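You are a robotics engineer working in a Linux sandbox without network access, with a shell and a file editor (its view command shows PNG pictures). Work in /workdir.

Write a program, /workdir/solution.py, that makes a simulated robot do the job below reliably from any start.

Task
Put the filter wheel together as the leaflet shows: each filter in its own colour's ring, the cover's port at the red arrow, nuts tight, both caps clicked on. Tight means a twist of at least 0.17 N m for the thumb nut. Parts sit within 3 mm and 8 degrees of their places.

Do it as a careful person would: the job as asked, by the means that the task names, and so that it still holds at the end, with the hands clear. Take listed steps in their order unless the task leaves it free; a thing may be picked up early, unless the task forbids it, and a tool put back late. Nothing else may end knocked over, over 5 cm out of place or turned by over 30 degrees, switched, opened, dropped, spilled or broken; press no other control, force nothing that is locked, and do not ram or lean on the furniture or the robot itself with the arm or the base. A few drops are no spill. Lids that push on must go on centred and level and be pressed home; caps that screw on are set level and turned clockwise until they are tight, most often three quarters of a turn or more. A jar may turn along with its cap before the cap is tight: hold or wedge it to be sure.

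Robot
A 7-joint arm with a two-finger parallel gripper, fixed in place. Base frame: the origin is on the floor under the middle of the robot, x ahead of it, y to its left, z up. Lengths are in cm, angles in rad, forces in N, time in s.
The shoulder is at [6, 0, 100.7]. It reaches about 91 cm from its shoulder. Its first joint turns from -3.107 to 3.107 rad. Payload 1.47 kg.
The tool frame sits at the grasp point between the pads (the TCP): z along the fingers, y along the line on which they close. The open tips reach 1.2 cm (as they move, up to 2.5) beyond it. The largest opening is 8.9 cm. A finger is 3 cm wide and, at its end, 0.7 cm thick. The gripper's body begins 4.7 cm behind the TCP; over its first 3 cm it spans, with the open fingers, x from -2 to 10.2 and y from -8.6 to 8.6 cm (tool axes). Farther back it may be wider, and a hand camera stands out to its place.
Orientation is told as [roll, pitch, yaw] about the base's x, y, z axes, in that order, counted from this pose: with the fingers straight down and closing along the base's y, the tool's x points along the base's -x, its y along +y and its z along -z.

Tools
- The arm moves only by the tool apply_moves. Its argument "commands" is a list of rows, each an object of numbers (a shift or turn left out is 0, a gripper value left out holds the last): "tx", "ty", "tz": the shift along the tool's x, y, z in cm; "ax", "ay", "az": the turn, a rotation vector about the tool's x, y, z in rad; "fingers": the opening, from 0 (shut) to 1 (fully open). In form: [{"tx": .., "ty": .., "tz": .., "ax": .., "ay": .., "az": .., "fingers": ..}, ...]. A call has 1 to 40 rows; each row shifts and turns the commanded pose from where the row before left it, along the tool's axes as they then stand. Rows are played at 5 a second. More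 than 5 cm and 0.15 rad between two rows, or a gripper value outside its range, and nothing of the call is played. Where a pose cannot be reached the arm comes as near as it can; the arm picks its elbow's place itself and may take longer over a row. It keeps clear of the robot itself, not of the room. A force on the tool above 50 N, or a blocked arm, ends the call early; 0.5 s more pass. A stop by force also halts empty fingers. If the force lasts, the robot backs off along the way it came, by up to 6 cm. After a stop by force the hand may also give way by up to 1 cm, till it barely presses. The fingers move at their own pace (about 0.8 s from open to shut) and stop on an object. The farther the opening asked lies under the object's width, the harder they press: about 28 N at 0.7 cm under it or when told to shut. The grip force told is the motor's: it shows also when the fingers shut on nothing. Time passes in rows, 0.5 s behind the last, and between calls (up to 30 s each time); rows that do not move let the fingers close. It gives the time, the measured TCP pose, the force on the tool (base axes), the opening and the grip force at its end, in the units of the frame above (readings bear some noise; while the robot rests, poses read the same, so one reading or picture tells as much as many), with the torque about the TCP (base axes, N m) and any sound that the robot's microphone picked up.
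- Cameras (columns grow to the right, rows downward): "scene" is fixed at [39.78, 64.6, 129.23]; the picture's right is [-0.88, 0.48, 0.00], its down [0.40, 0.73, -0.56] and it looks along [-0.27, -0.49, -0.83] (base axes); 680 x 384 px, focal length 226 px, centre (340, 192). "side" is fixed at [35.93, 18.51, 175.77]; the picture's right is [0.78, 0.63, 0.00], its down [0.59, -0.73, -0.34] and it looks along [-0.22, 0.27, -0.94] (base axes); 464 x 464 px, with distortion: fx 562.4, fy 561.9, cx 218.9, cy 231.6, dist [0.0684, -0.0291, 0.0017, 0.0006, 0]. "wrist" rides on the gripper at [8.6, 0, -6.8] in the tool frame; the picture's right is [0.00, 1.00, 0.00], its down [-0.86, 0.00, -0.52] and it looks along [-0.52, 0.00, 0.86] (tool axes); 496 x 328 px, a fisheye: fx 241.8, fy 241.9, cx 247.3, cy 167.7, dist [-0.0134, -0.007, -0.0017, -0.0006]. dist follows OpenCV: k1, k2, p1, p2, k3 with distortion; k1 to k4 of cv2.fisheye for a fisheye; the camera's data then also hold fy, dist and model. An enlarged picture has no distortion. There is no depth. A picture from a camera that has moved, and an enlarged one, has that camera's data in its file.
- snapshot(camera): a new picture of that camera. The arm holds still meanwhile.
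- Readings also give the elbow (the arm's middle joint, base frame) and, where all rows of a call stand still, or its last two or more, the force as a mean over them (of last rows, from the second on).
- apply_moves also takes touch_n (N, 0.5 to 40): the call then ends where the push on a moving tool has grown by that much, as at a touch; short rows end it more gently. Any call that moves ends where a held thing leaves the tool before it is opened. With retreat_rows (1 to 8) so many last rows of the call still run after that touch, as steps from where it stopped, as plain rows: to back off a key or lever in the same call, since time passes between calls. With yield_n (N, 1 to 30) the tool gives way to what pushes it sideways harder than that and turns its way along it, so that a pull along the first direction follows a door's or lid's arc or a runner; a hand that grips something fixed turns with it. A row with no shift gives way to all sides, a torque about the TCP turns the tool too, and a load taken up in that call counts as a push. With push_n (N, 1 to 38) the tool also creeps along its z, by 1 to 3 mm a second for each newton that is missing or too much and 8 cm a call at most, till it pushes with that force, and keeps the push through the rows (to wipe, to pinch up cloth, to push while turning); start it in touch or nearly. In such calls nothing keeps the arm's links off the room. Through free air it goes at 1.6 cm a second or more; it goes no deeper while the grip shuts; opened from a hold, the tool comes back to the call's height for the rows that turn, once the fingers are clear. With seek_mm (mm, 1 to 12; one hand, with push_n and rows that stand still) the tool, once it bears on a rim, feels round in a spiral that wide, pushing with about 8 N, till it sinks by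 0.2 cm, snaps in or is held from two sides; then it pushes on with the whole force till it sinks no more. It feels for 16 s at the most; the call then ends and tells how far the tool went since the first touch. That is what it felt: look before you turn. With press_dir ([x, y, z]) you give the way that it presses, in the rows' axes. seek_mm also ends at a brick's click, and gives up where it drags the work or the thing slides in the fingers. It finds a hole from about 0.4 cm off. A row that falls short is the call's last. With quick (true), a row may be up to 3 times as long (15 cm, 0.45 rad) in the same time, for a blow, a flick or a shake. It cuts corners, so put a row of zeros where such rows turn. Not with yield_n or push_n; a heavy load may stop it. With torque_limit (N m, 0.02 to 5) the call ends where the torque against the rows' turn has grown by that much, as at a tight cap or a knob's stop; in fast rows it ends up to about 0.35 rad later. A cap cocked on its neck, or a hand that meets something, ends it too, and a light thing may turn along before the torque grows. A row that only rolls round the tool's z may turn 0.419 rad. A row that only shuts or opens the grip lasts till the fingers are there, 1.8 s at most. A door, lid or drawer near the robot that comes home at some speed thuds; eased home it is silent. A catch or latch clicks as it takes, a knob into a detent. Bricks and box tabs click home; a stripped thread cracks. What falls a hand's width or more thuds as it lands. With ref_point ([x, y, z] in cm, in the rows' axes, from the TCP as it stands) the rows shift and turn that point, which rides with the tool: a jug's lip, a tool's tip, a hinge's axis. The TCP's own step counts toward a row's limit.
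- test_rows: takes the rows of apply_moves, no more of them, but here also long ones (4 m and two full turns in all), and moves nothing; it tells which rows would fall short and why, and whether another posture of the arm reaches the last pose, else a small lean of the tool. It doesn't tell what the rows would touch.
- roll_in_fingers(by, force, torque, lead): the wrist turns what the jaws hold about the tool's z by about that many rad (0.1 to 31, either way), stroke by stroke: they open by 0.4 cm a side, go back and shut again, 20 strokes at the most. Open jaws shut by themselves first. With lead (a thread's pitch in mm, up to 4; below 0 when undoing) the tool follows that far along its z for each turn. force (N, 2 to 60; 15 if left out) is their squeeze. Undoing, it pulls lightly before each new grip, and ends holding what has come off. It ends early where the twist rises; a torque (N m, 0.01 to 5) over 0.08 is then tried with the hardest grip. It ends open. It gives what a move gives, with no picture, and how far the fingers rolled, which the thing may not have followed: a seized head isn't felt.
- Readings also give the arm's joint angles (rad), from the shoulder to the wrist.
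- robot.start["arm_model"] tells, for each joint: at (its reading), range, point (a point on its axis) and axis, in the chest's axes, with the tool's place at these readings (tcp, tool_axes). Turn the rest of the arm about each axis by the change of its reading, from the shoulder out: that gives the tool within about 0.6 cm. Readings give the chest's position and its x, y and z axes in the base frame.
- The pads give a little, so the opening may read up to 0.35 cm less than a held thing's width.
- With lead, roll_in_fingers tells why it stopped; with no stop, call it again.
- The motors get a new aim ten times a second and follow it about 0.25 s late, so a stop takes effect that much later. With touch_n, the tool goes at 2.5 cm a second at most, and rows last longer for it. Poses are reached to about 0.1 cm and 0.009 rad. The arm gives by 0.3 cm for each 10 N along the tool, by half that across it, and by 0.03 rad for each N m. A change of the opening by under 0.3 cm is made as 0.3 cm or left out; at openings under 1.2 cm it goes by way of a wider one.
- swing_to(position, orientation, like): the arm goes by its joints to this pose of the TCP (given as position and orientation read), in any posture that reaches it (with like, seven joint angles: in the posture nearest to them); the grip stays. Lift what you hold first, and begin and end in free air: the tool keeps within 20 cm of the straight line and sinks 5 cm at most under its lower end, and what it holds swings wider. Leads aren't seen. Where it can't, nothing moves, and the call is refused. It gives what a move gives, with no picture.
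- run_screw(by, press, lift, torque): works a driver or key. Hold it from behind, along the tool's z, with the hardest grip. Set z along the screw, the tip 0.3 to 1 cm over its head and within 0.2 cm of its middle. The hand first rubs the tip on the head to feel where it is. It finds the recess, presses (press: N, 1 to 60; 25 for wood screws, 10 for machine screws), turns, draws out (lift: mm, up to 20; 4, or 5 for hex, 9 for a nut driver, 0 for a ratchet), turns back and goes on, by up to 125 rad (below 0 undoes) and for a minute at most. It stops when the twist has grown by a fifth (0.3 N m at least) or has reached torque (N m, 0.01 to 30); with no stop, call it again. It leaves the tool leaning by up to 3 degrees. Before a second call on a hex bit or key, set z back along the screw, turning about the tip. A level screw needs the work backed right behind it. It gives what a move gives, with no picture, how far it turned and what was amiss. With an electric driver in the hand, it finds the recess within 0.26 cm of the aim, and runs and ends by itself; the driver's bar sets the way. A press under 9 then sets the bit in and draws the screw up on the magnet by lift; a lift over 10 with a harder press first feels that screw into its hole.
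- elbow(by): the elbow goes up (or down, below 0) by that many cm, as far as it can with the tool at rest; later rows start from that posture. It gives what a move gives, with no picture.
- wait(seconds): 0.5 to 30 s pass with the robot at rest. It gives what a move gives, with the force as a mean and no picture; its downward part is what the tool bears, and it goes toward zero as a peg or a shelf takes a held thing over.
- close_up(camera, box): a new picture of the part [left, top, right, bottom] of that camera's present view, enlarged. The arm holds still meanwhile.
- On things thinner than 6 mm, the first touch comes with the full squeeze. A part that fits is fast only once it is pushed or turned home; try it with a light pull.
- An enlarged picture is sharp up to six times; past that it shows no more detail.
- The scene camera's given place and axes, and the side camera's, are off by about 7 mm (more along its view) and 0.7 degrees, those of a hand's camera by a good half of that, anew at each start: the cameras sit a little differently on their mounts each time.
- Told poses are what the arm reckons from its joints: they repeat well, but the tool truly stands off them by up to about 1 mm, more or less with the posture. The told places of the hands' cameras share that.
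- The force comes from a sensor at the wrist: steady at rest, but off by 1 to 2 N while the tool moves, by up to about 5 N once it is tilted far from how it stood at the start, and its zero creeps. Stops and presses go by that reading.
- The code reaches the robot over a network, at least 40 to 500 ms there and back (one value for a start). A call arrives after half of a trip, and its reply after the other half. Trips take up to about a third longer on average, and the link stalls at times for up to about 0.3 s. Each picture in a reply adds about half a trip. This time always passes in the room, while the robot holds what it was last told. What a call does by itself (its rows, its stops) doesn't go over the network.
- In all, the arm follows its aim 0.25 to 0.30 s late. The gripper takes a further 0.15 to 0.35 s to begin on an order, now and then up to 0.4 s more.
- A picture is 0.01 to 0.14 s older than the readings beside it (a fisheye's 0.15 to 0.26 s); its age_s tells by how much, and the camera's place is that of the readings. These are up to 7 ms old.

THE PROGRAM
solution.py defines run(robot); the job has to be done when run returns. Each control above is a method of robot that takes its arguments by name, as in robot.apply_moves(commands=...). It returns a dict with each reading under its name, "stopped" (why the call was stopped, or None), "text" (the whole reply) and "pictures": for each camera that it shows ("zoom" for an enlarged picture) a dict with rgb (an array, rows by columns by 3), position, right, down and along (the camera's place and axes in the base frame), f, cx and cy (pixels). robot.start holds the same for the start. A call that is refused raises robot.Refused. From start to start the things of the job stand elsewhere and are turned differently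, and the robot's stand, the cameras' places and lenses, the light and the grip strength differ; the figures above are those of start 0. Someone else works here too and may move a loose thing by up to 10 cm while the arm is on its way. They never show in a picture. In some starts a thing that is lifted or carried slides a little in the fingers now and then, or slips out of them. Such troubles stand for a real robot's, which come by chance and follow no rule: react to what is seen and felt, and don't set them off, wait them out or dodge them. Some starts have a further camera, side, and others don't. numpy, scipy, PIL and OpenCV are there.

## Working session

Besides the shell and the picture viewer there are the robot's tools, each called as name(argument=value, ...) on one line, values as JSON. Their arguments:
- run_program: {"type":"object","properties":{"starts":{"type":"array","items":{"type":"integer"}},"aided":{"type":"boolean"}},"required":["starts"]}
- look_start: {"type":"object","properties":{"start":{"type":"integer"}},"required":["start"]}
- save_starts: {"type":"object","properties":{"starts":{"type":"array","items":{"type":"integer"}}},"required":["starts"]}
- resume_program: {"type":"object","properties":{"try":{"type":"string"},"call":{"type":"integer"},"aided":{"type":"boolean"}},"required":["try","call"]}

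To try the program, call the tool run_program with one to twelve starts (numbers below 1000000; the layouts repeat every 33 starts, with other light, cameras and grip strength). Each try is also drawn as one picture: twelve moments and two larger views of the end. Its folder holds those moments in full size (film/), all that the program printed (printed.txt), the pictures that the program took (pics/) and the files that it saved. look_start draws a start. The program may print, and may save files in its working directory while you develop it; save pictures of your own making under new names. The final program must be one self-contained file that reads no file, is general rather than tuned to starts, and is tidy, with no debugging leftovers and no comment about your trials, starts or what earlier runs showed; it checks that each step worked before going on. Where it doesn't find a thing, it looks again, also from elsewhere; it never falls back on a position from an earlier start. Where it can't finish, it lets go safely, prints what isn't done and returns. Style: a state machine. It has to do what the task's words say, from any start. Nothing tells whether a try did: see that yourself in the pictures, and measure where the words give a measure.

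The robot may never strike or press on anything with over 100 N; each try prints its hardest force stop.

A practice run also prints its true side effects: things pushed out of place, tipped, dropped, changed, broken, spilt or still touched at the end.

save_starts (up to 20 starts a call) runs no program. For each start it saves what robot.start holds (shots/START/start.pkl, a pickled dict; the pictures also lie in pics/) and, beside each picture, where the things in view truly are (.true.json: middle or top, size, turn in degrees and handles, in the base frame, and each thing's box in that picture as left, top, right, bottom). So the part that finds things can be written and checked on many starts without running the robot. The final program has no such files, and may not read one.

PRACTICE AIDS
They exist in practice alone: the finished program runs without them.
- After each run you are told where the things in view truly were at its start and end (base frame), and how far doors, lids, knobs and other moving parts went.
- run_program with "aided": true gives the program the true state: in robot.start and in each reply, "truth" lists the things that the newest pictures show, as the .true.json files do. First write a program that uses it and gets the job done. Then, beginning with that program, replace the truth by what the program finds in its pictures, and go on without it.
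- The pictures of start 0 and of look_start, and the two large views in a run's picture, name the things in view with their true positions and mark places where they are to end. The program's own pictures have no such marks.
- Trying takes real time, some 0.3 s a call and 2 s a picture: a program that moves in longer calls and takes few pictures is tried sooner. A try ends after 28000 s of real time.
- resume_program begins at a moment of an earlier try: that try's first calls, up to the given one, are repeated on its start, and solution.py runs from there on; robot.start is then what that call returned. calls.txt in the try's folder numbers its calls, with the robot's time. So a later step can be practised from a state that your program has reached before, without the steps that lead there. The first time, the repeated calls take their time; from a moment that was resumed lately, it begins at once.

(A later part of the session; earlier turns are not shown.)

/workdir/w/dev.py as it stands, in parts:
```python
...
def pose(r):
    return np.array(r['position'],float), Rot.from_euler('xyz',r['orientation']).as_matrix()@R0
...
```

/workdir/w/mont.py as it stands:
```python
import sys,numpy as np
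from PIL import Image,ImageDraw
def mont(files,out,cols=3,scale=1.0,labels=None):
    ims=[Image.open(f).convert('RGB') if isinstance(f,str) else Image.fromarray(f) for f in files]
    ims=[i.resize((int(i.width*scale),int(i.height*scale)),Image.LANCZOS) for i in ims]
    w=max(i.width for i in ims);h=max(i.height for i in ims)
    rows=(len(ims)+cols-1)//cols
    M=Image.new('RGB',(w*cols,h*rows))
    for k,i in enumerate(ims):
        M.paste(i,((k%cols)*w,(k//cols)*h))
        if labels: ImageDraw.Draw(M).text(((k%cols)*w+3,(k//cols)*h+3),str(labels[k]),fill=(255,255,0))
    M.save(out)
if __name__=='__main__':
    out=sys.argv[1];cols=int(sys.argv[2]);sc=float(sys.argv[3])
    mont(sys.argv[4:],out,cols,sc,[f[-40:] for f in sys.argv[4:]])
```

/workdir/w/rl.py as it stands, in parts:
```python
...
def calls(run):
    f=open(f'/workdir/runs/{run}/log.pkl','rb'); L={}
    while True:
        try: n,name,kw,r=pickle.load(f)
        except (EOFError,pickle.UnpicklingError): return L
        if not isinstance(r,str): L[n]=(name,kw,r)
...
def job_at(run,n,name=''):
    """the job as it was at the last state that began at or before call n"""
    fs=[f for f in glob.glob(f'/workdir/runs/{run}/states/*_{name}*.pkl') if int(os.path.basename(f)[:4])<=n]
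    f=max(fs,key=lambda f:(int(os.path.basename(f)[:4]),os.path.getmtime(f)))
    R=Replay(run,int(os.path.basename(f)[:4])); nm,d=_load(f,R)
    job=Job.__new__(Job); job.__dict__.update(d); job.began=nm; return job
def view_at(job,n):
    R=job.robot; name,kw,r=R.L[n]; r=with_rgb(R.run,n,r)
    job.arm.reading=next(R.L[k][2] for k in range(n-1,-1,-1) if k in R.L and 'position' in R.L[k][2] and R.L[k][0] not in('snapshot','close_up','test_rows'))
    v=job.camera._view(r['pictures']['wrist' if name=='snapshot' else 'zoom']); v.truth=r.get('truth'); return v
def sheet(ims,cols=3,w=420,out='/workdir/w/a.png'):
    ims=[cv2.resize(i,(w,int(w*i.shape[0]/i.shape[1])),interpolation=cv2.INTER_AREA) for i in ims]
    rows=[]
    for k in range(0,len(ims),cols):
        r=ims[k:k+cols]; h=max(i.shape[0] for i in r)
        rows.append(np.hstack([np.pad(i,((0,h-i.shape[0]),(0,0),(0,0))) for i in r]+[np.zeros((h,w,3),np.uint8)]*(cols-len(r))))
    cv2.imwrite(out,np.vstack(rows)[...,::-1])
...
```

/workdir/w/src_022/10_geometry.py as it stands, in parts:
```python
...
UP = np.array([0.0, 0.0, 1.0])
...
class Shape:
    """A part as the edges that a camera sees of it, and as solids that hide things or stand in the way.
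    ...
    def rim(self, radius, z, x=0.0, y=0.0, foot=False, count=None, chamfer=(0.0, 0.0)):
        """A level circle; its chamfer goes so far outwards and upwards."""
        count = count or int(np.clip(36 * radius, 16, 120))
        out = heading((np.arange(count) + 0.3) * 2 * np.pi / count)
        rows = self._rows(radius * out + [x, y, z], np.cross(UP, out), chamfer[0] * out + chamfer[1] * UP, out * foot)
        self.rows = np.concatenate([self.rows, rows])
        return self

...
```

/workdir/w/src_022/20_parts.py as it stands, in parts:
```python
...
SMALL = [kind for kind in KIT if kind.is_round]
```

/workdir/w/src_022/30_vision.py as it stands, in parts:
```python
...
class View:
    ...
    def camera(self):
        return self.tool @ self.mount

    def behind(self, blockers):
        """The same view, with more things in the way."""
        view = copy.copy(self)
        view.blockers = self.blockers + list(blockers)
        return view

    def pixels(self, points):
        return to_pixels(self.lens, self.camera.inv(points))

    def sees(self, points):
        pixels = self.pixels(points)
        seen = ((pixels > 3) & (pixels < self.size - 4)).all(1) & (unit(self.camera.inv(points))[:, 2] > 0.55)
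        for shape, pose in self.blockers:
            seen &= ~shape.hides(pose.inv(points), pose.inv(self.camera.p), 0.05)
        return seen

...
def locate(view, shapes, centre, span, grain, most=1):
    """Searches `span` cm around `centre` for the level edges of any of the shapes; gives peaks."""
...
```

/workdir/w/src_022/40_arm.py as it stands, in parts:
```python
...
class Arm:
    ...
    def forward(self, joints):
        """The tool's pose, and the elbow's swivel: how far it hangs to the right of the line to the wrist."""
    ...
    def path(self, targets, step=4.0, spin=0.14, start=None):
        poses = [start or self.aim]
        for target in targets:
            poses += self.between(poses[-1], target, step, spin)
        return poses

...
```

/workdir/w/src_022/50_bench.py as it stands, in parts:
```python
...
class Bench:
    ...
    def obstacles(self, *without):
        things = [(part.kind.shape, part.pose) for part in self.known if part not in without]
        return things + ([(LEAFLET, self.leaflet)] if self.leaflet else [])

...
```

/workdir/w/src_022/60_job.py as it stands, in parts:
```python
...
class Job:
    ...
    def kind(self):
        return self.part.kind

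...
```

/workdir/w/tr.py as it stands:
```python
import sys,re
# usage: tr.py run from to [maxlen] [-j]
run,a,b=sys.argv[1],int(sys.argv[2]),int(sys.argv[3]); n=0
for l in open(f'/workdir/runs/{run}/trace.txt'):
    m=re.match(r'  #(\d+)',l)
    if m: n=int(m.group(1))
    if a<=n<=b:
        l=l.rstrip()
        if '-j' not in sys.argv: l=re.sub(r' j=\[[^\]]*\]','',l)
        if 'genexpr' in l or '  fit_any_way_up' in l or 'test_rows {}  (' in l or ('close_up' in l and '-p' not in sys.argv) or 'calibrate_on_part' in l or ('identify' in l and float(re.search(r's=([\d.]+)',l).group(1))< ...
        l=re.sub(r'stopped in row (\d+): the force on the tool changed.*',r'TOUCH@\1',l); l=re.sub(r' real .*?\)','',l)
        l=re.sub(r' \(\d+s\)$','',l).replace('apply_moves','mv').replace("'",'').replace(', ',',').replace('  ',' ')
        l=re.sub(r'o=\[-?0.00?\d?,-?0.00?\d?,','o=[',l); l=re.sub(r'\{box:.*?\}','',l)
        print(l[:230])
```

View /workdir/w/a.png

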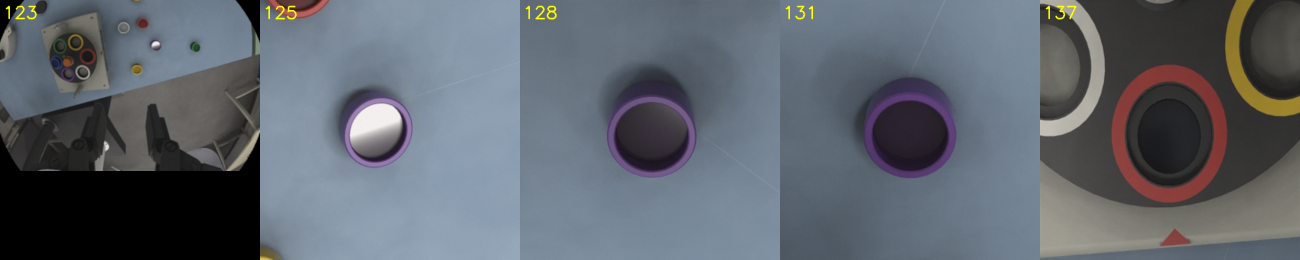

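```bash
cd /workdir; python3 w/tr.py 022_start71 140 315 -p | grep -B7 "any_way\[2\].*s=0.[6-9]" | cut -c1-140 | grep -v " mv" | head -20;  python3 w/tr.py 022_start88 0 80 -p | grep "identify\|snapshot\|find_" | cut -c1-100 | awk '{printf "%s |", $0} END {print ""}' | sed 's/  */ /g; s/yaw=[-0-9.]* tilt=[0-9.]*//g' | cut -c1-3500; cat > /tmp/a.py <<'E'
exec(open('/workdir/w/rl.py').read())
job=job_at('022_start88',70)
for p in job.bench.parts: print('  ',p.kind.name,p.pose.p,p.colour)
E
python3 /tmp/a.py
```

```text
   any_way[1] filter from [25.27 38.19 80.09] s=0.00 n=0 mid=[25.54 37.71 80.09] tilt=0.40
 #208 close_up  
   any_way[1] filter from [40.56 36.57 74.97] s=0.64 n=50 mid=[40.96 35.  74.91] tilt=0.06
 #211 close_up  
 #214 close_up  
   any_way[2] filter from [40.96 35.  74.91] s=0.70 n=219 mid=[40.76 35.08 75.16] tilt=0.02
--
   any_way[1] filter from [-24.45 81.92 74.97] s=0.51 n=126 mid=[-24.8  81.41 75. ] tilt=1.61
 #288 close_up  
   any_way[1] filter from [-25.04 85.64 74.97] s=0.62 n=153 mid=[-25.36 86.04 74.97] tilt=1.57
 #291 close_up  
 #294 close_up  
   any_way[2] filter from [-25.36 86.04 74.97] s=0.90 n=31 mid=[-25.12 85.48 74.9 ] tilt=1.53
--
 #307 snapshot {} 
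 #308 close_up  
   any_way[1] filter from [40.82 34.9 74.97] s=0.98 n=132 mid=[40.88 34.81 74.86] tilt=3.13
 #311 close_up  
 #314 close_up  
   any_way[2] filter from [40.88 34.81 74.86] s=0.95 n=244 mid=[40.83 34.91 74.72] tilt=0.01
 #7 snapshot {} | find_height DISC s=0.87 n=587 p=[ 2.24 41.22 74.02]  | find_height DISC s=0.89 n=587 p=[ 2.33 41.3 73.92]  | find_large BASE s=0.33 n=401 p=[ 5.52 45.08 73.98]  | find_large BASE s=0.32 n=386 p=[ 1.92 46.68 73.79]  | find_large BASE s=0.36 n=381 p=[ 2.31 42.52 73.97]  | find_large COVER s=0.84 n=283 p=[ 1.58 61.18 73.96]  | find_large COVER s=0.95 n=284 p=[ 1.67 61.31 73.95]  | identify NUT s=0.97 n=125 p=[32.63 61.34 73.91]  | #17 snapshot {} | find_large BASE s=0.85 n=382 p=[26.39 45.32 73.51]  | find_large BASE s=0.87 n=382 p=[26.52 45.4 73.69]  | find_leaflet LEAFLET s=0.80 n=87 p=[21.07 83.63 73.92]  | identify DUST_CAP s=0.95 n=84 p=[39.94 66.68 73.92]  | identify FILTER s=0.84 n=123 p=[42.82 39.93 73.91]  | identify SHAFT_CAP s=0.98 n=84 p=[43.6 60.15 73.91]  | identify FILTER s=0.95 n=99 p=[38.93 53.97 73.91]  | identify FILTER s=1.00 n=73 p=[45.14 54.66 73.91]  | #28 snapshot {} | identify FILTER s=0.93 n=123 p=[62.79 35.86 73.92]  | identify FILTER s=0.96 n=124 p=[45.51 45.48 73.92]  | identify FILTER s=0.94 n=125 p=[45.01 54.6 73.91]  | identify NUT s=0.95 n=125 p=[51.23 50.06 73.91]  | #36 snapshot {} | #39 snapshot {} | #42 snapshot {} | #46 snapshot {} | #49 snapshot {} | #52 snapshot {} | #56 snapshot {} | #61 snapshot {} | #65 snapshot {} | #68 snapshot {} |
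   filter disc [ 2.33 41.3  73.92] None
   cover [ 1.67 61.31 73.92] None
   thumb nut [32.63 61.34 73.92] [0.36 0.38]
   base [26.52 45.4  73.92] None
   dust cap [39.94 66.68 73.92] [-0.07 -0.05]
   filter [42.82 39.93 73.92] [-0.07 -0.25]
   shaft cap [43.6  60.15 73.92] [0.52 0.22]
   filter [38.93 53.97 73.92] [-0.04 -0.01]
   filter [62.79 35.86 73.92] [-0.27  0.24]
   filter [45.51 45.48 73.92] [0.38 0.48]
   filter [45.01 54.6  73.92] [0.57 0.  ]
   thumb nut [51.23 50.06 73.92] [0.35 0.38]
```

```bash
cd /workdir; cat > /tmp/a.py <<'E'
exec(open('/workdir/w/rl.py').read())
run='022_start88'; job=job_at(run,70); b=job.bench; L=job.robot.L; ims=[]
P=np.array([52.9,57.3,b.height])
for n in [n for n in L if L[n][0]=='snapshot']:
    v=view_at(job,n).behind(b.obstacles()); centre=np.r_[v.camera.p[:2],b.height]; drop=v.camera.p[2]-centre[2]
    circles = [Shape().rim(kind.radius, 1.3, count=40) for kind in SMALL]
    pk=locate(v,circles,centre,.75*drop,drop/260,24)
    near=[(i,round(s,2)) for i,(s,p,_) in enumerate(pk) if np.linalg.norm((p-P)[:2])<1]
    print(n,v.camera.p,v.sees(P[None]+UP),near,[round(s,2) for s,_,_ in pk[:24:3]],round(locate(v,circles,P,1,drop/260)[0][0],2))
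    if v.sees(P[None]+UP)[0] and len(ims)<4:
        u=v.pixels(P+UP).astype(int); im=v.lens['rgb']; ims.append(cv2.resize(im[max(0,u[1]-40):u[1]+40,max(0,u[0]-40):u[0]+40],(320,320),interpolation=cv2.INTER_CUBIC))
sheet(ims,4,300)
E
python3 /tmp/a.py;  python3 w/tr.py 022_start88 28 36 -p | cut -c1-150; grep identify runs/022_start88/trace.txt | tail -12
```

```text
7 [  3.5   51.87 117.64] [False] [] [0.97, 0.89, 0.66, 0.45, 0.41, 0.35, 0.31, 0.3] 0.0
17 [ 29.87  46.27 117.74] [False] [(10, 0.5)] [0.96, 0.89, 0.87, 0.56, 0.44, 0.41, 0.39, 0.36] 0.51
28 [ 49.71  28.06 117.75] [ True] [(1, 0.81)] [0.81, 0.54, 0.47, 0.38, 0.33, 0.31, 0.3, 0.28] 0.8
36 [ 57.83   2.51 117.77] [False] [] [0.61, 0.39, 0.36, 0.34, 0.33, 0.33, 0.31, 0.28] 0.0
39 [ 23.62  56.36 117.7 ] [False] [(14, 0.42)] [0.96, 0.9, 0.64, 0.47, 0.44, 0.39, 0.37, 0.32] 0.42
42 [ 49.37  40.06 117.66] [ True] [(1, 0.89)] [0.94, 0.75, 0.43, 0.36, 0.34, 0.32, 0.3, 0.28] 0.88
46 [ -6.84  57.62 117.74] [False] [] [0.96, 0.74, 0.65, 0.39, 0.36, 0.33, 0.33, 0.31] 0.0
49 [ 63.54  12.94 117.58] [False] [] [0.54, 0.49, 0.37, 0.34, 0.33, 0.33, 0.32, 0.31] 0.0
52 [ 31.49  33.49 117.65] [ True] [(8, 0.79)] [0.95, 0.93, 0.9, 0.67, 0.53, 0.46, 0.38, 0.37] 0.77
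56 [ 11.36  41.69 117.63] [False] [] [0.97, 0.92, 0.6, 0.51, 0.43, 0.41, 0.35, 0.34] 0.0
61 [ 44.68  16.25 117.67] [ True] [] [0.57, 0.48, 0.42, 0.36, 0.34, 0.33, 0.3, 0.28] 0.73
65 [-10.19  38.8  117.66] [False] [] [0.93, 0.79, 0.49, 0.47, 0.45, 0.39, 0.38, 0.32] 0.0
68 [ 47.59  -5.39 117.56] [False] [] [0.49, 0.39, 0.35, 0.34, 0.33, 0.31, 0.29, 0.29] 0.0
 #28 snapshot {} 
 #29 close_up  
   identify FILTER s=0.93 n=123 p=[62.79 35.86 73.92] yaw=-0.0 tilt=0.000
 #30 close_up  
   identify FILTER s=0.96 n=124 p=[45.51 45.48 73.92] yaw=-0.0 tilt=0.000
 #31 close_up  
   identify FILTER s=0.94 n=125 p=[45.01 54.6 73.91] yaw=-0.0 tilt=0.000
 #32 close_up  
   identify NUT s=0.95 n=125 p=[51.23 50.06 73.91] yaw=-0.0 tilt=0.000
 #33 close_up  
 #35 mv[11] t=44.5 p=[58.15,-1.51,107.1] o=[0.003,0.541,-1.522] F=[-0.03,-0.4,0.01] w=4.39/0.0 
 #36 snapshot {} 
      identify NUT s=0.97 n=125 p=[32.63 61.34 73.91] yaw=0.0 tilt=0.000
      identify DUST_CAP s=0.95 n=84 p=[39.94 66.68 73.92] yaw=-0.0 tilt=0.000
      identify FILTER s=0.84 n=123 p=[42.82 39.93 73.91] yaw=0.0 tilt=0.000
      identify SHAFT_CAP s=0.98 n=84 p=[43.6  60.15 73.91] yaw=0.0 tilt=0.000
      identify FILTER s=0.95 n=99 p=[38.93 53.97 73.91] yaw=0.0 tilt=0.000
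      identify FILTER s=1.00 n=73 p=[45.14 54.66 73.91] yaw=0.0 tilt=0.000
      identify NUT s=0.62 n=48 p=[45.14 54.62 73.91] yaw=0.0 tilt=0.000
      identify FILTER s=0.93 n=123 p=[62.79 35.86 73.92] yaw=-0.0 tilt=0.000
      identify FILTER s=0.96 n=124 p=[45.51 45.48 73.92] yaw=-0.0 tilt=0.000
      identify FILTER s=0.94 n=125 p=[45.01 54.6  73.91] yaw=-0.0 tilt=0.000
      identify NUT s=0.95 n=125 p=[51.23 50.06 73.91] yaw=-0.0 tilt=0.000
      identify FILTER s=0.62 n=125 p=[52.57 56.33 73.92] yaw=0.0 tilt=0.000
```

View /workdir/w/a.png

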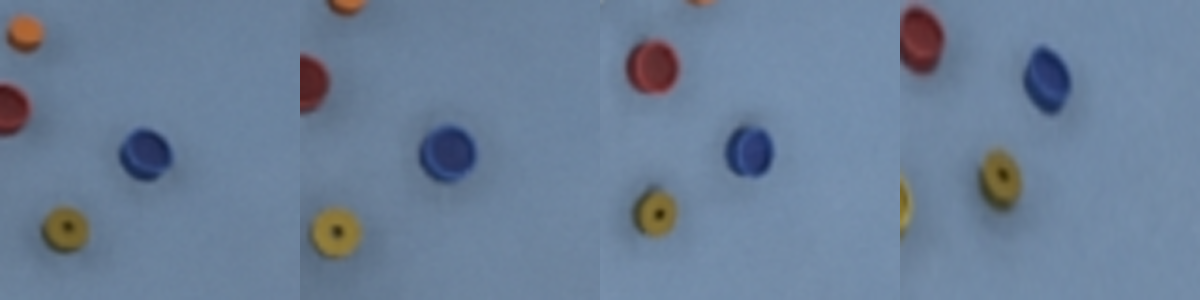

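```bash
cd /workdir; python3 w/tr.py 022_start90 262 353 -j | grep -v "measure\|confirm" | cut -c1-215 | awk 'NR<3 || /APPROACH|START_NUT|roll_in/ || NR>58' | tail -52
```

```text
 #280 roll_in_fingers[0] {by: 19.641259875167435,force: 15,torque: 0.25,lead: 1.0} t=765.1 p=[28.73,43.76,85.33] o=[1.527] F=[0.42,-0.21,-0.24] w=3.55/0.1 j=[ 0.89 0.22 0.21 2.12 -0.06 0.8  2.75] [fingers rolled: 15
 #284 roll_in_fingers[0] {by: 7.0,force: 15,torque: 0.25,lead: 1.0} t=819.3 p=[28.65,43.69,85.22] o=[-2.624] F=[0.33,-0.52,-0.07] w=3.6/0.0 j=[ 0.67 0.25 0.44 2.1 -0.14 0.82 0.67] [fingers rolled: 6.999,strokes: 6]
 #288 roll_in_fingers[0] {by: 7.0,force: 15,torque: 0.215,lead: 1.0} t=836.3 p=[28.71,43.72,85.33] o=[-3.004] F=[0.33,-0.19,-0.17] w=3.65/0.1 j=[ 0.71 0.24 0.4  2.11 -0.13 0.81 1.04] [fingers rolled: 0.349,strokes: 
 #292 roll_in_fingers[0] {by: 7.0,force: 15,torque: 0.215,lead: 1.0} t=866.0 p=[28.7,43.75,85.31] o=[-2.012] F=[0.12,-0.47,-0.04] w=3.55/0.1 j=[ 0.59 0.26 0.52 2.11 -0.17 0.82 0.09] [fingers rolled: 1.798,strokes: 4
== APPROACH @294 [thumb nut 2]
== APPROACH @307 [thumb nut 2]
 #320 mv[6] {touch_n: 5.0} t=927.7 p=[27.89,26.81,86.51] o=[0.293] F=[0.62,-0.32,-0.58] w=2.35/24.7 j=[-0.04 -0.42 0.93 2.61 0.46 0.84 -2.9 ] 
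 #321 mv[4] {touch_n: 5.0} t=929.3 p=[27.89,26.81,86.52] o=[0.293] F=[0.56,-0.39,-0.54] w=2.35/24.4 j=[-0.04 -0.42 0.93 2.61 0.46 0.84 -2.9 ] 
 #322 mv[4] {touch_n: 5.0} t=930.9 p=[27.94,26.74,86.52] o=[0.293] F=[0.32,-0.42,-0.4] w=2.35/25.0 j=[-0.04 -0.42 0.93 2.62 0.46 0.84 -2.91] 
== INSERT @322 [thumb nut 2] hold=[-0.04 -0.01 2.75] [-0.  0. -0.7]
 #323 mv[6] {touch_n: 5.0} t=932.9 p=[27.91,26.69,85.86] o=[0.293] F=[0.8,-0.2,-0.6] w=2.33/24.7 j=[-0.04 -0.41 0.94 2.62 0.45 0.81 -2.9 ] [TOUCH@6
== START_NUT @323 [thumb nut 2] hold=[-0.04 -0.01 2.75] [-0.  0. -0.7]
 #324 mv[14] t=936.5 p=[27.94,26.78,85.84] o=[-1.098] F=[1.22,-3.28,0.53] w=2.33/24.3 j=[-0.29 -0.59 1.18 2.59 0.69 0.93 -1.69] 
 #325 mv[14] t=940.1 p=[28.05,26.73,85.83] o=[-2.482] F=[0.72,-1.01,0.25] w=2.33/24.6 j=[-0.45 -0.85 1.28 2.56 0.93 1.13 -0.49] 
 #326 mv[14] t=943.7 p=[28.02,26.66,85.79] o=[2.416] F=[0.29,-0.92,-0.15] w=2.33/24.5 j=[-0.44 -0.85 1.28 2.57 0.93 1.12 0.9 ] 
 #327 mv[1] t=944.7 p=[28.02,26.66,85.79] o=[2.416] F=[0.2,-0.9,0.0] w=2.33/24.8 j=[-0.44 -0.85 1.28 2.57 0.93 1.12 0.9 ] 
 #328 mv[13] {touch_n: 4.0} t=946.2 p=[28.02,26.66,85.79] o=[2.416] F=[0.3,-0.7,-0.5] w=2.33/24.5 j=[-0.44 -0.85 1.28 2.57 0.93 1.11 0.9 ] [TOUCH@3
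 #329 mv[2] t=947.8 p=[28.02,26.66,85.79] o=[2.416] F=[0.32,-0.45,-0.18] w=3.05/0.0 j=[-0.44 -0.85 1.28 2.57 0.93 1.11 0.9 ] 
== TIGHTEN @329 [thumb nut 2]
 #330 mv[4] t=949.4 p=[28.02,26.66,85.79] o=[2.416] F=[0.34,-0.38,-0.12] w=3.05/0.0 j=[-0.44 -0.85 1.28 2.57 0.93 1.11 0.9 ] 
   find_on_seat NUT s=0.95 n=124 p=[28.  26.71 83.07] yaw=87.1 tilt=0.014
 #332 mv[5] t=952.0 p=[28.02,26.66,85.79] o=[2.416] F=[0.36,-0.37,-0.11] w=3.05/0.1 j=[-0.44 -0.85 1.28 2.57 0.93 1.11 0.9 ] 
 #333 roll_in_fingers[0] {by: 31.0,force: 15,torque: 0.25,lead: 1.0} t=1015.8 p=[27.95,26.7,85.66] o=[2.765] F=[0.47,-0.28,0.03] w=3.55/0.1 j=[ 0.33 -0.28 0.56 2.63 0.22 0.76 1.09] [fingers rolled: 15.359,strokes: 6
 #334 mv[4] t=1017.4 p=[27.95,26.7,85.66] o=[2.765] F=[0.49,-0.39,0.04] w=3.55/0.0 j=[ 0.33 -0.28 0.56 2.63 0.22 0.76 1.09] 
   find_on_seat NUT s=0.94 n=124 p=[28.  26.69 82.84] yaw=87.1 tilt=0.010
 #336 mv[5] t=1019.9 p=[28.04,26.71,85.57] o=[2.764] F=[0.31,-0.54,-0.17] w=3.55/0.1 j=[ 0.33 -0.28 0.56 2.64 0.22 0.75 1.09] 
 #337 roll_in_fingers[0] {by: 23.17345227085682,force: 15,torque: 0.25,lead: 1.0} t=1082.1 p=[27.97,26.74,85.39] o=[0.662] F=[0.35,-0.24,0.03] w=3.55/0.1 j=[-0.01 -0.36 0.91 2.62 0.4  0.79 3.06] [fingers rolled: 17.
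 #338 mv[4] t=1083.7 p=[27.97,26.74,85.39] o=[0.662] F=[0.32,-0.31,0.02] w=3.55/0.1 j=[-0.01 -0.36 0.91 2.62 0.4  0.79 3.06] 
   find_on_seat NUT s=0.93 n=124 p=[27.96 26.71 82.53] yaw=87.1 tilt=0.013
 #340 mv[5] t=1086.2 p=[27.97,26.73,85.27] o=[0.662] F=[0.51,-0.26,-0.12] w=3.55/0.0 j=[-0.01 -0.36 0.92 2.63 0.4  0.78 3.06] 
 #341 roll_in_fingers[0] {by: 7.0,force: 15,torque: 0.25,lead: 1.0} t=1147.8 p=[28.04,26.74,85.18] o=[0.242] F=[0.38,-0.47,0.11] w=3.55/0.0 j=[-0.47 -0.87 1.31 2.56 0.95 1.12 3.06] [fingers rolled: 5.236,strokes: 8]
 #342 mv[4] t=1149.4 p=[28.04,26.73,85.18] o=[0.242] F=[0.4,-0.46,0.1] w=3.55/0.1 j=[-0.47 -0.87 1.31 2.56 0.95 1.12 3.06] 
   find_on_seat NUT s=0.92 n=125 p=[27.97 26.69 82.51] yaw=87.1 tilt=0.013
 #344 mv[5] t=1152.0 p=[27.92,26.67,85.27] o=[0.242] F=[0.32,-0.54,0.16] w=3.55/0.1 j=[-0.46 -0.87 1.3  2.57 0.95 1.13 3.06] 
 #345 roll_in_fingers[0] {by: 7.0,force: 15,torque: 0.215,lead: 1.0} t=1172.1 p=[27.85,26.66,85.27] o=[0.236] F=[1.1,-0.3,0.0] w=2.35/28.1 j=[-0.48 -0.9  1.3  2.56 0.98 1.16 3.04] [the forearm leant on something,up 
 #346 mv[4] t=1173.7 p=[27.85,26.66,85.27] o=[0.009,0.011,0.236] F=[0.8,-0.2,-0.04] w=2.35/28.4 j=[-0.48 -0.9  1.3  2.56 0.98 1.16 3.04] [the forearm leant on something,up to 32 N,hardest press of base,trunk or arm 
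   find_on_seat NUT s=0.96 n=97 p=[27.97 26.7 82.4 ] yaw=87.1 tilt=0.002
 #348 mv[5] t=1175.2 p=[27.85,26.66,85.27] o=[0.009,0.011,0.236] F=[0.5,-0.5,-0.1] w=2.35/28.2 j=[-0.48 -0.9  1.3  2.56 0.98 1.16 3.04] [the forearm leant on something,up to 26 N,hardest press of base,trunk or arm s
== RECOVER @348 [thumb nut 2]
 #349 mv[6] t=1176.3 p=[27.75,26.43,85.23] o=[0.005,0.014,0.234] F=[0.6,-4.6,-0.2] w=2.35/27.7 j=[-0.46 -0.88 1.3  2.57 0.96 1.15 3.05] ["out of reach,approached as far as the arm can: row 2 (row 2: the arm would me
== RECOVER @349 [thumb nut 2]
 #350 mv[6] t=1177.3 p=[27.82,26.64,86.28] o=[0.236] F=[0.5,-3.5,3.1] w=2.45/2.5 j=[-0.45 -0.89 1.26 2.56 0.94 1.17 3.06] ["out of reach,approached as far as the arm can: row 1 (row 1: the arm would meet the robots 
!! TROUBLE the arm did not get there: out of reach
== RECOVER @350 [thumb nut 2]
 #351 mv[5] t=1178.0 p=[27.76,26.67,86.25] o=[0.236] F=[0.2,-0.2,0.6] w=0.0/22.4 j=[-0.45 -0.88 1.26 2.56 0.94 1.17 3.06] ["out of reach,approached as far as the arm can: row 1 (row 1: the arm would meet the robots 
== RECOVER @351 [thumb nut 2]
 #352 mv[5] t=1179.0 p=[27.76,26.66,86.25] o=[0.236] F=[0.3,-0.6,0.1] w=0.0/22.7 j=[-0.45 -0.88 1.26 2.56 0.94 1.17 3.06] ["out of reach,approached as far as the arm can: row 1 (row 1: the arm would meet the robots 
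!! TROUBLE the arm did not get there: out of reach
== RECOVER @352 [thumb nut 2]
 #353 mv[5] t=1180.0 p=[27.76,26.66,86.25] o=[0.236] F=[0.3,-0.5,0.1] w=0.0/22.5 j=[-0.45 -0.88 1.26 2.56 0.94 1.17 3.06] ["out of reach,approached as far as the arm can: row 1 (row 1: the arm would meet the robots 
!! TROUBLE the arm did not get there: out of reach
== RECOVER @353 [thumb nut 2]
```

```bash
cd /workdir; cat > /tmp/a.py <<'E'
exec(open('/workdir/w/rl.py').read())
L=calls('022_start90')
for n in (345,348,349): print(n,L[n][2]['text'][-900:],'\n')
job=job_at('022_start90',345); print(job.arm.model['range'])
import re
# elbows in all runs: smallest horizontal distance from the mast
for run in sorted(glob.glob('/workdir/runs/02[12]_*')):
    run=os.path.basename(run); L=calls(run); E=[(np.hypot(*r['elbow'][:2]),n,name,r['elbow'],round(float(job.arm.forward(np.array(r['joint angles']))[1]),2),r['joint angles'][6]) for n,(name,kw,r) in L.items() if 'elbow' in r and n>5]
    sw=[e[4] for e in E]
    print(run,'swivel',min(sw),max(sw),'j7',min(e[5] for e in E),max(e[5] for e in E),'leant',[n for n,(name,kw,r) in L.items() if 'leant' in r.get('text','')][:3])
E
python3 /tmp/a.py
```

```text
345 time_s: 1172.1
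position: [27.85, 26.66, 85.27]
orientation: [0.009, 0.009, 0.236]
wrist_force: [1.1, -0.3, 0.0]
torque: [-0.07, 0.05, 0.04]
grip_width: 2.35
grasp_force: 28.1
joint angles: [-0.476, -0.895, 1.302, 2.564, 0.977, 1.159, 3.042]
elbow: [-11.2, 14.61, 120.1]
the forearm leant on something, up to 92 N
chest position: [-0.0, 0.01, 100.7]
chest axes: [[1.0, 0.0, 0.0], [0.0, 1.0, 0.0], [0.0, 0.0, 1.0]]
hardest press of base, trunk or arm so far: 79 N
stops so far: 1
stopped: the arm was blocked (forearm on the robot's body); the commanded pose is now the measured one
fingers rolled: 0.0
strokes: 2 

348 time_s: 1175.2
position: [27.85, 26.66, 85.27]
orientation: [0.009, 0.011, 0.236]
wrist_force: [0.5, -0.5, -0.1]
torque: [0.14, 0.07, -0.03]
grip_width: 2.35
grasp_force: 28.2
joint angles: [-0.476, -0.895, 1.3, 2.564, 0.979, 1.159, 3.04]
elbow: [-11.2, 14.61, 120.1]
joints allow a turn about the tool's z of: [0.0, -6.283]
the forearm leant on something, up to 26 N
chest position: [-0.0, 0.01, 100.7]
chest axes: [[1.0, 0.0, 0.0], [0.0, 1.0, 0.0], [0.0, 0.0, 1.0]]
hardest press of base, trunk or arm so far: 79 N
stops so far: 2
stopped in row 1: the arm was blocked (forearm on the robot's body); the commanded pose is now the measured one 

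349 time_s: 1176.3
position: [27.75, 26.43, 85.23]
orientation: [0.005, 0.014, 0.234]
wrist_force: [0.6, -4.6, -0.2]
torque: [0.0, 0.18, 0.08]
grip_width: 2.35
grasp_force: 27.7
joint angles: [-0.464, -0.876, 1.297, 2.571, 0.962, 1.145, 3.053]
elbow: [-11.0, 14.21, 120.49]
out of reach, approached as far as the arm can: row 2 (row 2: the arm would meet the robot's body; short by 1.1 cm and 0.0 rad)
joints allow a turn about the tool's z of: [0.0, -6.283]
the forearm leant on something, up to 23 N
chest position: [-0.0, -0.0, 100.7]
chest axes: [[1.0, 0.0, 0.0], [0.0, 1.0, 0.0001], [0.0, -0.0001, 1.0]]
hardest press of base, trunk or arm so far: 79 N
stops so far: 3
stopped in row 2: the arm was blocked (arm near the robot's body); the commanded pose is now the measured one 

[[-3.05433, 3.05433], [-2.02458, 2.05949], [-3.05433, 3.05433], [-0.05236, 3.15905], [-3.05433, 3.05433], [-1.65806, 3.10669], [-3.05433, 3.05433]]
021_start2 swivel -0.01 1.48 j7 -1.887 2.854 leant []
021_start31 swivel -0.55 1.41 j7 -2.531 2.817 leant []
021_start34 swivel -0.63 1.42 j7 -2.417 2.716 leant []
021_start36 swivel -0.21 1.49 j7 -2.18 2.796 leant []
021_start40 swivel -1.0 1.41 j7 -2.182 2.199 leant []
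021_start42 swivel 0.1 1.36 j7 -1.667 1.197 leant []
021_start46 swivel -0.12 1.41 j7 -1.993 2.876 leant []
021_start47 swivel -0.67 1.49 j7 -2.944 1.482 leant []
021_start54 swivel 0.01 1.46 j7 -2.255 2.985 leant []
021_start59 swivel -0.05 1.5 j7 -2.3 2.798 leant []
021_start62 swivel -0.03 1.4 j7 -2.04 2.803 leant []
021_start8 swivel 0.0 1.47 j7 -2.08 2.81 leant []
022_start40 swivel -0.04 1.41 j7 -2.25 2.8 leant []
022_start42 swivel -0.41 1.36 j7 -2.021 2.81 leant []
022_start70 swivel -0.46 1.41 j7 -2.951 2.831 leant []
022_start71 swivel -0.85 1.42 j7 -2.068 1.265 leant []
022_start72 swivel 0.03 1.41 j7 -1.951 2.726 leant []
022_start76 swivel -0.01 1.76 j7 -2.499 2.615 leant []
022_start77 swivel -0.02 1.48 j7 -2.169 2.756 leant []
022_start78 swivel -0.12 1.45 j7 -2.155 2.847 leant []
022_start81 swivel -0.33 1.41 j7 -2.129 2.827 leant []
022_start82 swivel -0.34 1.3 j7 -1.936 2.883 leant []
022_start88 swivel 1.13 1.61 j7 -1.276 -0.99 leant []
022_start90 swivel -0.91 1.34 j7 -2.908 3.061 leant [345, 346, 348]
```

```bash
cd /workdir; ls; wc -l src/*; cat src/40_arm*
```

```text
__pycache__
main.py
pics
runs
shots
solution.py
src
start0
w
  218 src/10_geometry.py
  151 src/20_parts.py
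  312 src/30_vision.py
  185 src/40_arm.py
  321 src/50_bench.py
  609 src/60_job.py
 1796 total
# ----------------------------------------------------------------------- arm

class Trouble(Exception):
    """A step did not work out."""


class Arm:
    """Moves the tool between poses in the base frame, and keeps the arm's last reading."""

    FULL_OPENING = 8.9
    SWIVEL = 0.5  # keeps the elbow away from the robot's mast
    SCATTER = 0.12  # cm; a miss this small is mostly chance, so only a third of it is made good

    def __init__(self, robot):
        self.robot, self.reading, self.model = robot, robot.start, robot.start["arm_model"]
        self.chest = Pose(robot.start["chest position"], np.array(robot.start["chest axes"]).T)
        self.shoulder = self.chest(self.model["point"][1])
        self.aim = self.tool
        self.asked_opening = self.opening

    @property
    def tool(self):
        return Pose(self.reading["position"],
                    Rotation.from_euler("xyz", self.reading["orientation"]).as_matrix() @ FINGERS_DOWN)

    @property
    def opening(self):
        return self.reading["grip_width"]

    @property
    def force(self):
        return np.array(self.reading.get("mean force", self.reading["wrist_force"]))

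    def bearing(self, point):
        return np.arctan2(point[1] - self.shoulder[1], point[0] - self.shoulder[0])

    def reach(self, point):
        return np.linalg.norm((point - self.shoulder)[:2])

    def point(self, reach, bearing, z):
        return np.r_[self.shoulder[:2], z] + reach * heading(bearing)

    def within(self, point, reach):
        return self.point(min(self.reach(point), reach), self.bearing(point), point[2])

    def forward(self, joints):
        """The tool's pose, and the elbow's swivel: how far it hangs to the right of the line to the wrist."""
        link, points = self.chest, []
        for point, axis, angle in zip(self.model["point"], self.model["axis"], joints - self.model["at"]):
            points.append(link(point))
            spin = turn(angle * unit(np.array(axis)))
            link = link @ Pose(point - spin @ point, spin)
        right = unit(np.cross(points[5] - points[1], UP))
        above = np.cross(right, unit(points[5] - points[1]))
        elbow = points[3] - points[1]
        return link @ Pose(self.model["tcp"], np.array(self.model["tool_axes"]).T), np.arctan2(elbow @ right, elbow @ above)

    def posture(self, pose, swivel):
        """Joint angles for a pose with the elbow at that swivel; the last one may lie beyond its range."""
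        def error(joints):
            tool, now = self.forward(joints)
            return np.r_[(pose.p - tool.p) / 30, turn_of(pose.R @ tool.R.T), swivel - now]

        bearing = self.bearing(pose.p)
        joints = np.array([bearing - 0.5, 0.3, 0.6, 2.0, -0.2, 1.1, wrap(bearing - hand_yaw(pose) - np.pi)])
        for _ in range(25):
            miss = error(joints)
            if np.abs(miss).max() < 2e-3:
                break
            slopes = np.array([(miss - error(joints + 1e-4 * axis)) / 1e-4 for axis in np.eye(7)]).T
            joints = joints + np.clip(np.linalg.solve(slopes.T @ slopes + 1e-3 * np.eye(7), slopes.T @ miss), -0.3, 0.3)
        return joints

    def roll_free_yaw(self, point):
        """The hand's yaw at which the last joint stands in the middle of its range, with the tool at `point`."""
        yaw = self.bearing(point) - np.pi
        return yaw + self.posture(hand_down(self.within(point, 65.0), yaw), self.SWIVEL)[6]

    def between(self, start, end, step, spin):
        """Poses from start to end, on an arc round the shoulder; the hand turns the way that its last joint allows."""
        a, b = hand_yaw(start), hand_yaw(end)
        twist = wrap(b - a)
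        if abs(twist) > 0.3:
            middles = [self.roll_free_yaw(pose.p) for pose in (start, end)]
            twist = wrap(middles[1] - middles[0]) + wrap(b - middles[1]) - wrap(a - middles[0])
        lean = turn_of(turn(-twist * UP) @ end.R @ start.R.T)
        first, last = (np.array([self.reach(pose.p), self.bearing(pose.p), pose.p[2]]) for pose in (start, end))
        length = np.linalg.norm((last - first) * [1, max(first[0], last[0]), 1])
        count = int(max(1, np.ceil(length / step), np.ceil((abs(twist) + np.linalg.norm(lean)) / spin)))
        return [Pose(self.point(*first + t * (last - first)), turn(t * twist * UP) @ turn(t * lean) @ start.R)
                for t in np.arange(1, count + 1) / count]

    def path(self, targets, step=4.0, spin=0.14, start=None):
        poses = [start or self.aim]
        for target in targets:
            poses += self.between(poses[-1], target, step, spin)
        return poses

    @staticmethod
    def rows(poses):
        steps = [a.inv @ b for a, b in zip(poses, poses[1:])]
        return [dict(zip(("tx", "ty", "tz", "ax", "ay", "az"), map(float, [*s.p, *turn_of(s.R)]))) for s in steps]

    def can_reach(self, *targets):
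        poses = self.path(targets, step=15.0, spin=0.8)
        return "would fall short" not in self.robot.test_rows(commands=self.rows(poses[:41]))

    def note(self, reading, poses=()):
        """Keeps a reading, and the pose that the arm is now told to hold; True if it went through all the poses."""
        self.reading = reading
        complete = bool(poses) and not reading["stopped"] and "out of reach" not in reading["text"]
        self.aim = poses[-1] if complete else self.tool
        if poses and "on the row's line" in reading["text"]:
            self.aim.R = min(poses, key=lambda pose: np.linalg.norm(pose.p - self.aim.p)).R
        return complete

    def move(self, *targets, opening=None, step=4.0, still=0, **options):
        """Goes through the targets; False if a touch, a force or the arm's reach ended that early."""
        poses = self.path(targets, step)
        poses += [poses[-1]] * still
        for first in range(0, len(poses) - 1, 40):
            rows = self.rows(poses[first:first + 41])
            if opening is not None:
                self.asked_opening = opening
                rows[0]["fingers"] = float(opening / self.FULL_OPENING)
            if not self.note(self.robot.apply_moves(commands=rows, **options), poses[first:first + 41]):
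                return False
        return True

    def go(self, *targets, within=0.16, **options):
        """A move through free air that ends at rest, `within` cm of the last target by the arm's own reading."""
        for _ in range(4):
            if not self.move(*targets, still=3, **options):
                raise Trouble("the arm did not get there: " + str(self.reading["stopped"] or "out of reach"))
            off = self.tool.p - self.aim.p
            askew = np.linalg.norm(turn_of(self.aim.R.T @ self.tool.R)) > 0.012
            chance = unit(off) * min(np.linalg.norm(off), self.SCATTER) * 2 / 3
            self.aim, targets = Pose(self.tool.p - chance, self.tool.R if askew else self.aim.R), targets[-1:]
            if np.linalg.norm(off[:2]) < within and abs(off[2]) < 0.16 and not askew:
                break

    def set_fingers(self, opening):
        self.asked_opening = opening
        self.note(self.robot.apply_moves(commands=[{"fingers": float(opening / self.FULL_OPENING)}, {"tz": 0.0}]), [self.aim])

    def swing(self, pose):
        """Goes by the joints into the working posture; False if there is no way."""
        orientation = Rotation.from_matrix(pose.R @ FINGERS_DOWN).as_euler("xyz")
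        like = np.clip(self.posture(pose, self.SWIVEL), *np.array(self.model["range"]).T)
        try:
            return self.note(self.robot.swing_to(position=pose.p.tolist(), orientation=orientation.tolist(), like=like.tolist()), [pose])
        except self.robot.Refused:
            return False


class Camera:
    """Takes views with the hand's camera."""

    def __init__(self, arm):
        self.arm, self.lens = arm, arm.robot.start["pictures"]["wrist"]
        self.told = arm.tool.inv @ camera_pose(self.lens)
        self.mount = Pose(self.told.p, self.told.R)

    def _view(self, picture):
        tool = Pose(self.arm.tool.p, camera_pose(picture).R @ self.told.R.T)
        return View(picture, tool, self.mount, [(hand_shape(self.arm.opening), tool)])

    def wide(self):
        return self._view(self.arm.robot.snapshot(camera="wrist")["pictures"]["wrist"])

    def close(self, points):
        """An enlarged view that holds those points, as far as they lie in the camera's sight."""
        size = np.array(self.lens["rgb"].shape[1::-1])
        rays = (self.arm.tool @ self.mount).inv(points)
        pixels = np.clip(to_pixels(self.lens, rays), size / 2 - [190, size[1] / 2], size / 2 + [190, size[1] / 2])
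        middle, half = (pixels.max(0) + pixels.min(0)) / 2, np.maximum(np.ptp(pixels, axis=0) / 2 + 4, 35)
        box = np.r_[np.maximum(middle - half, 0), np.minimum(middle + half, size)]
        return self._view(self.arm.robot.close_up(camera="wrist", box=[int(v) for v in box])["pictures"]["zoom"])

    def over(self, point, height, yaw):
        """The tool's pose at which the camera looks straight down on `point`."""
        axes = turn(yaw * UP) @ np.array([[0.0, 1, 0], [1, 0, 0], [0, 0, -1]])
        return Pose(point + height * UP, axes) @ self.mount.inv
```

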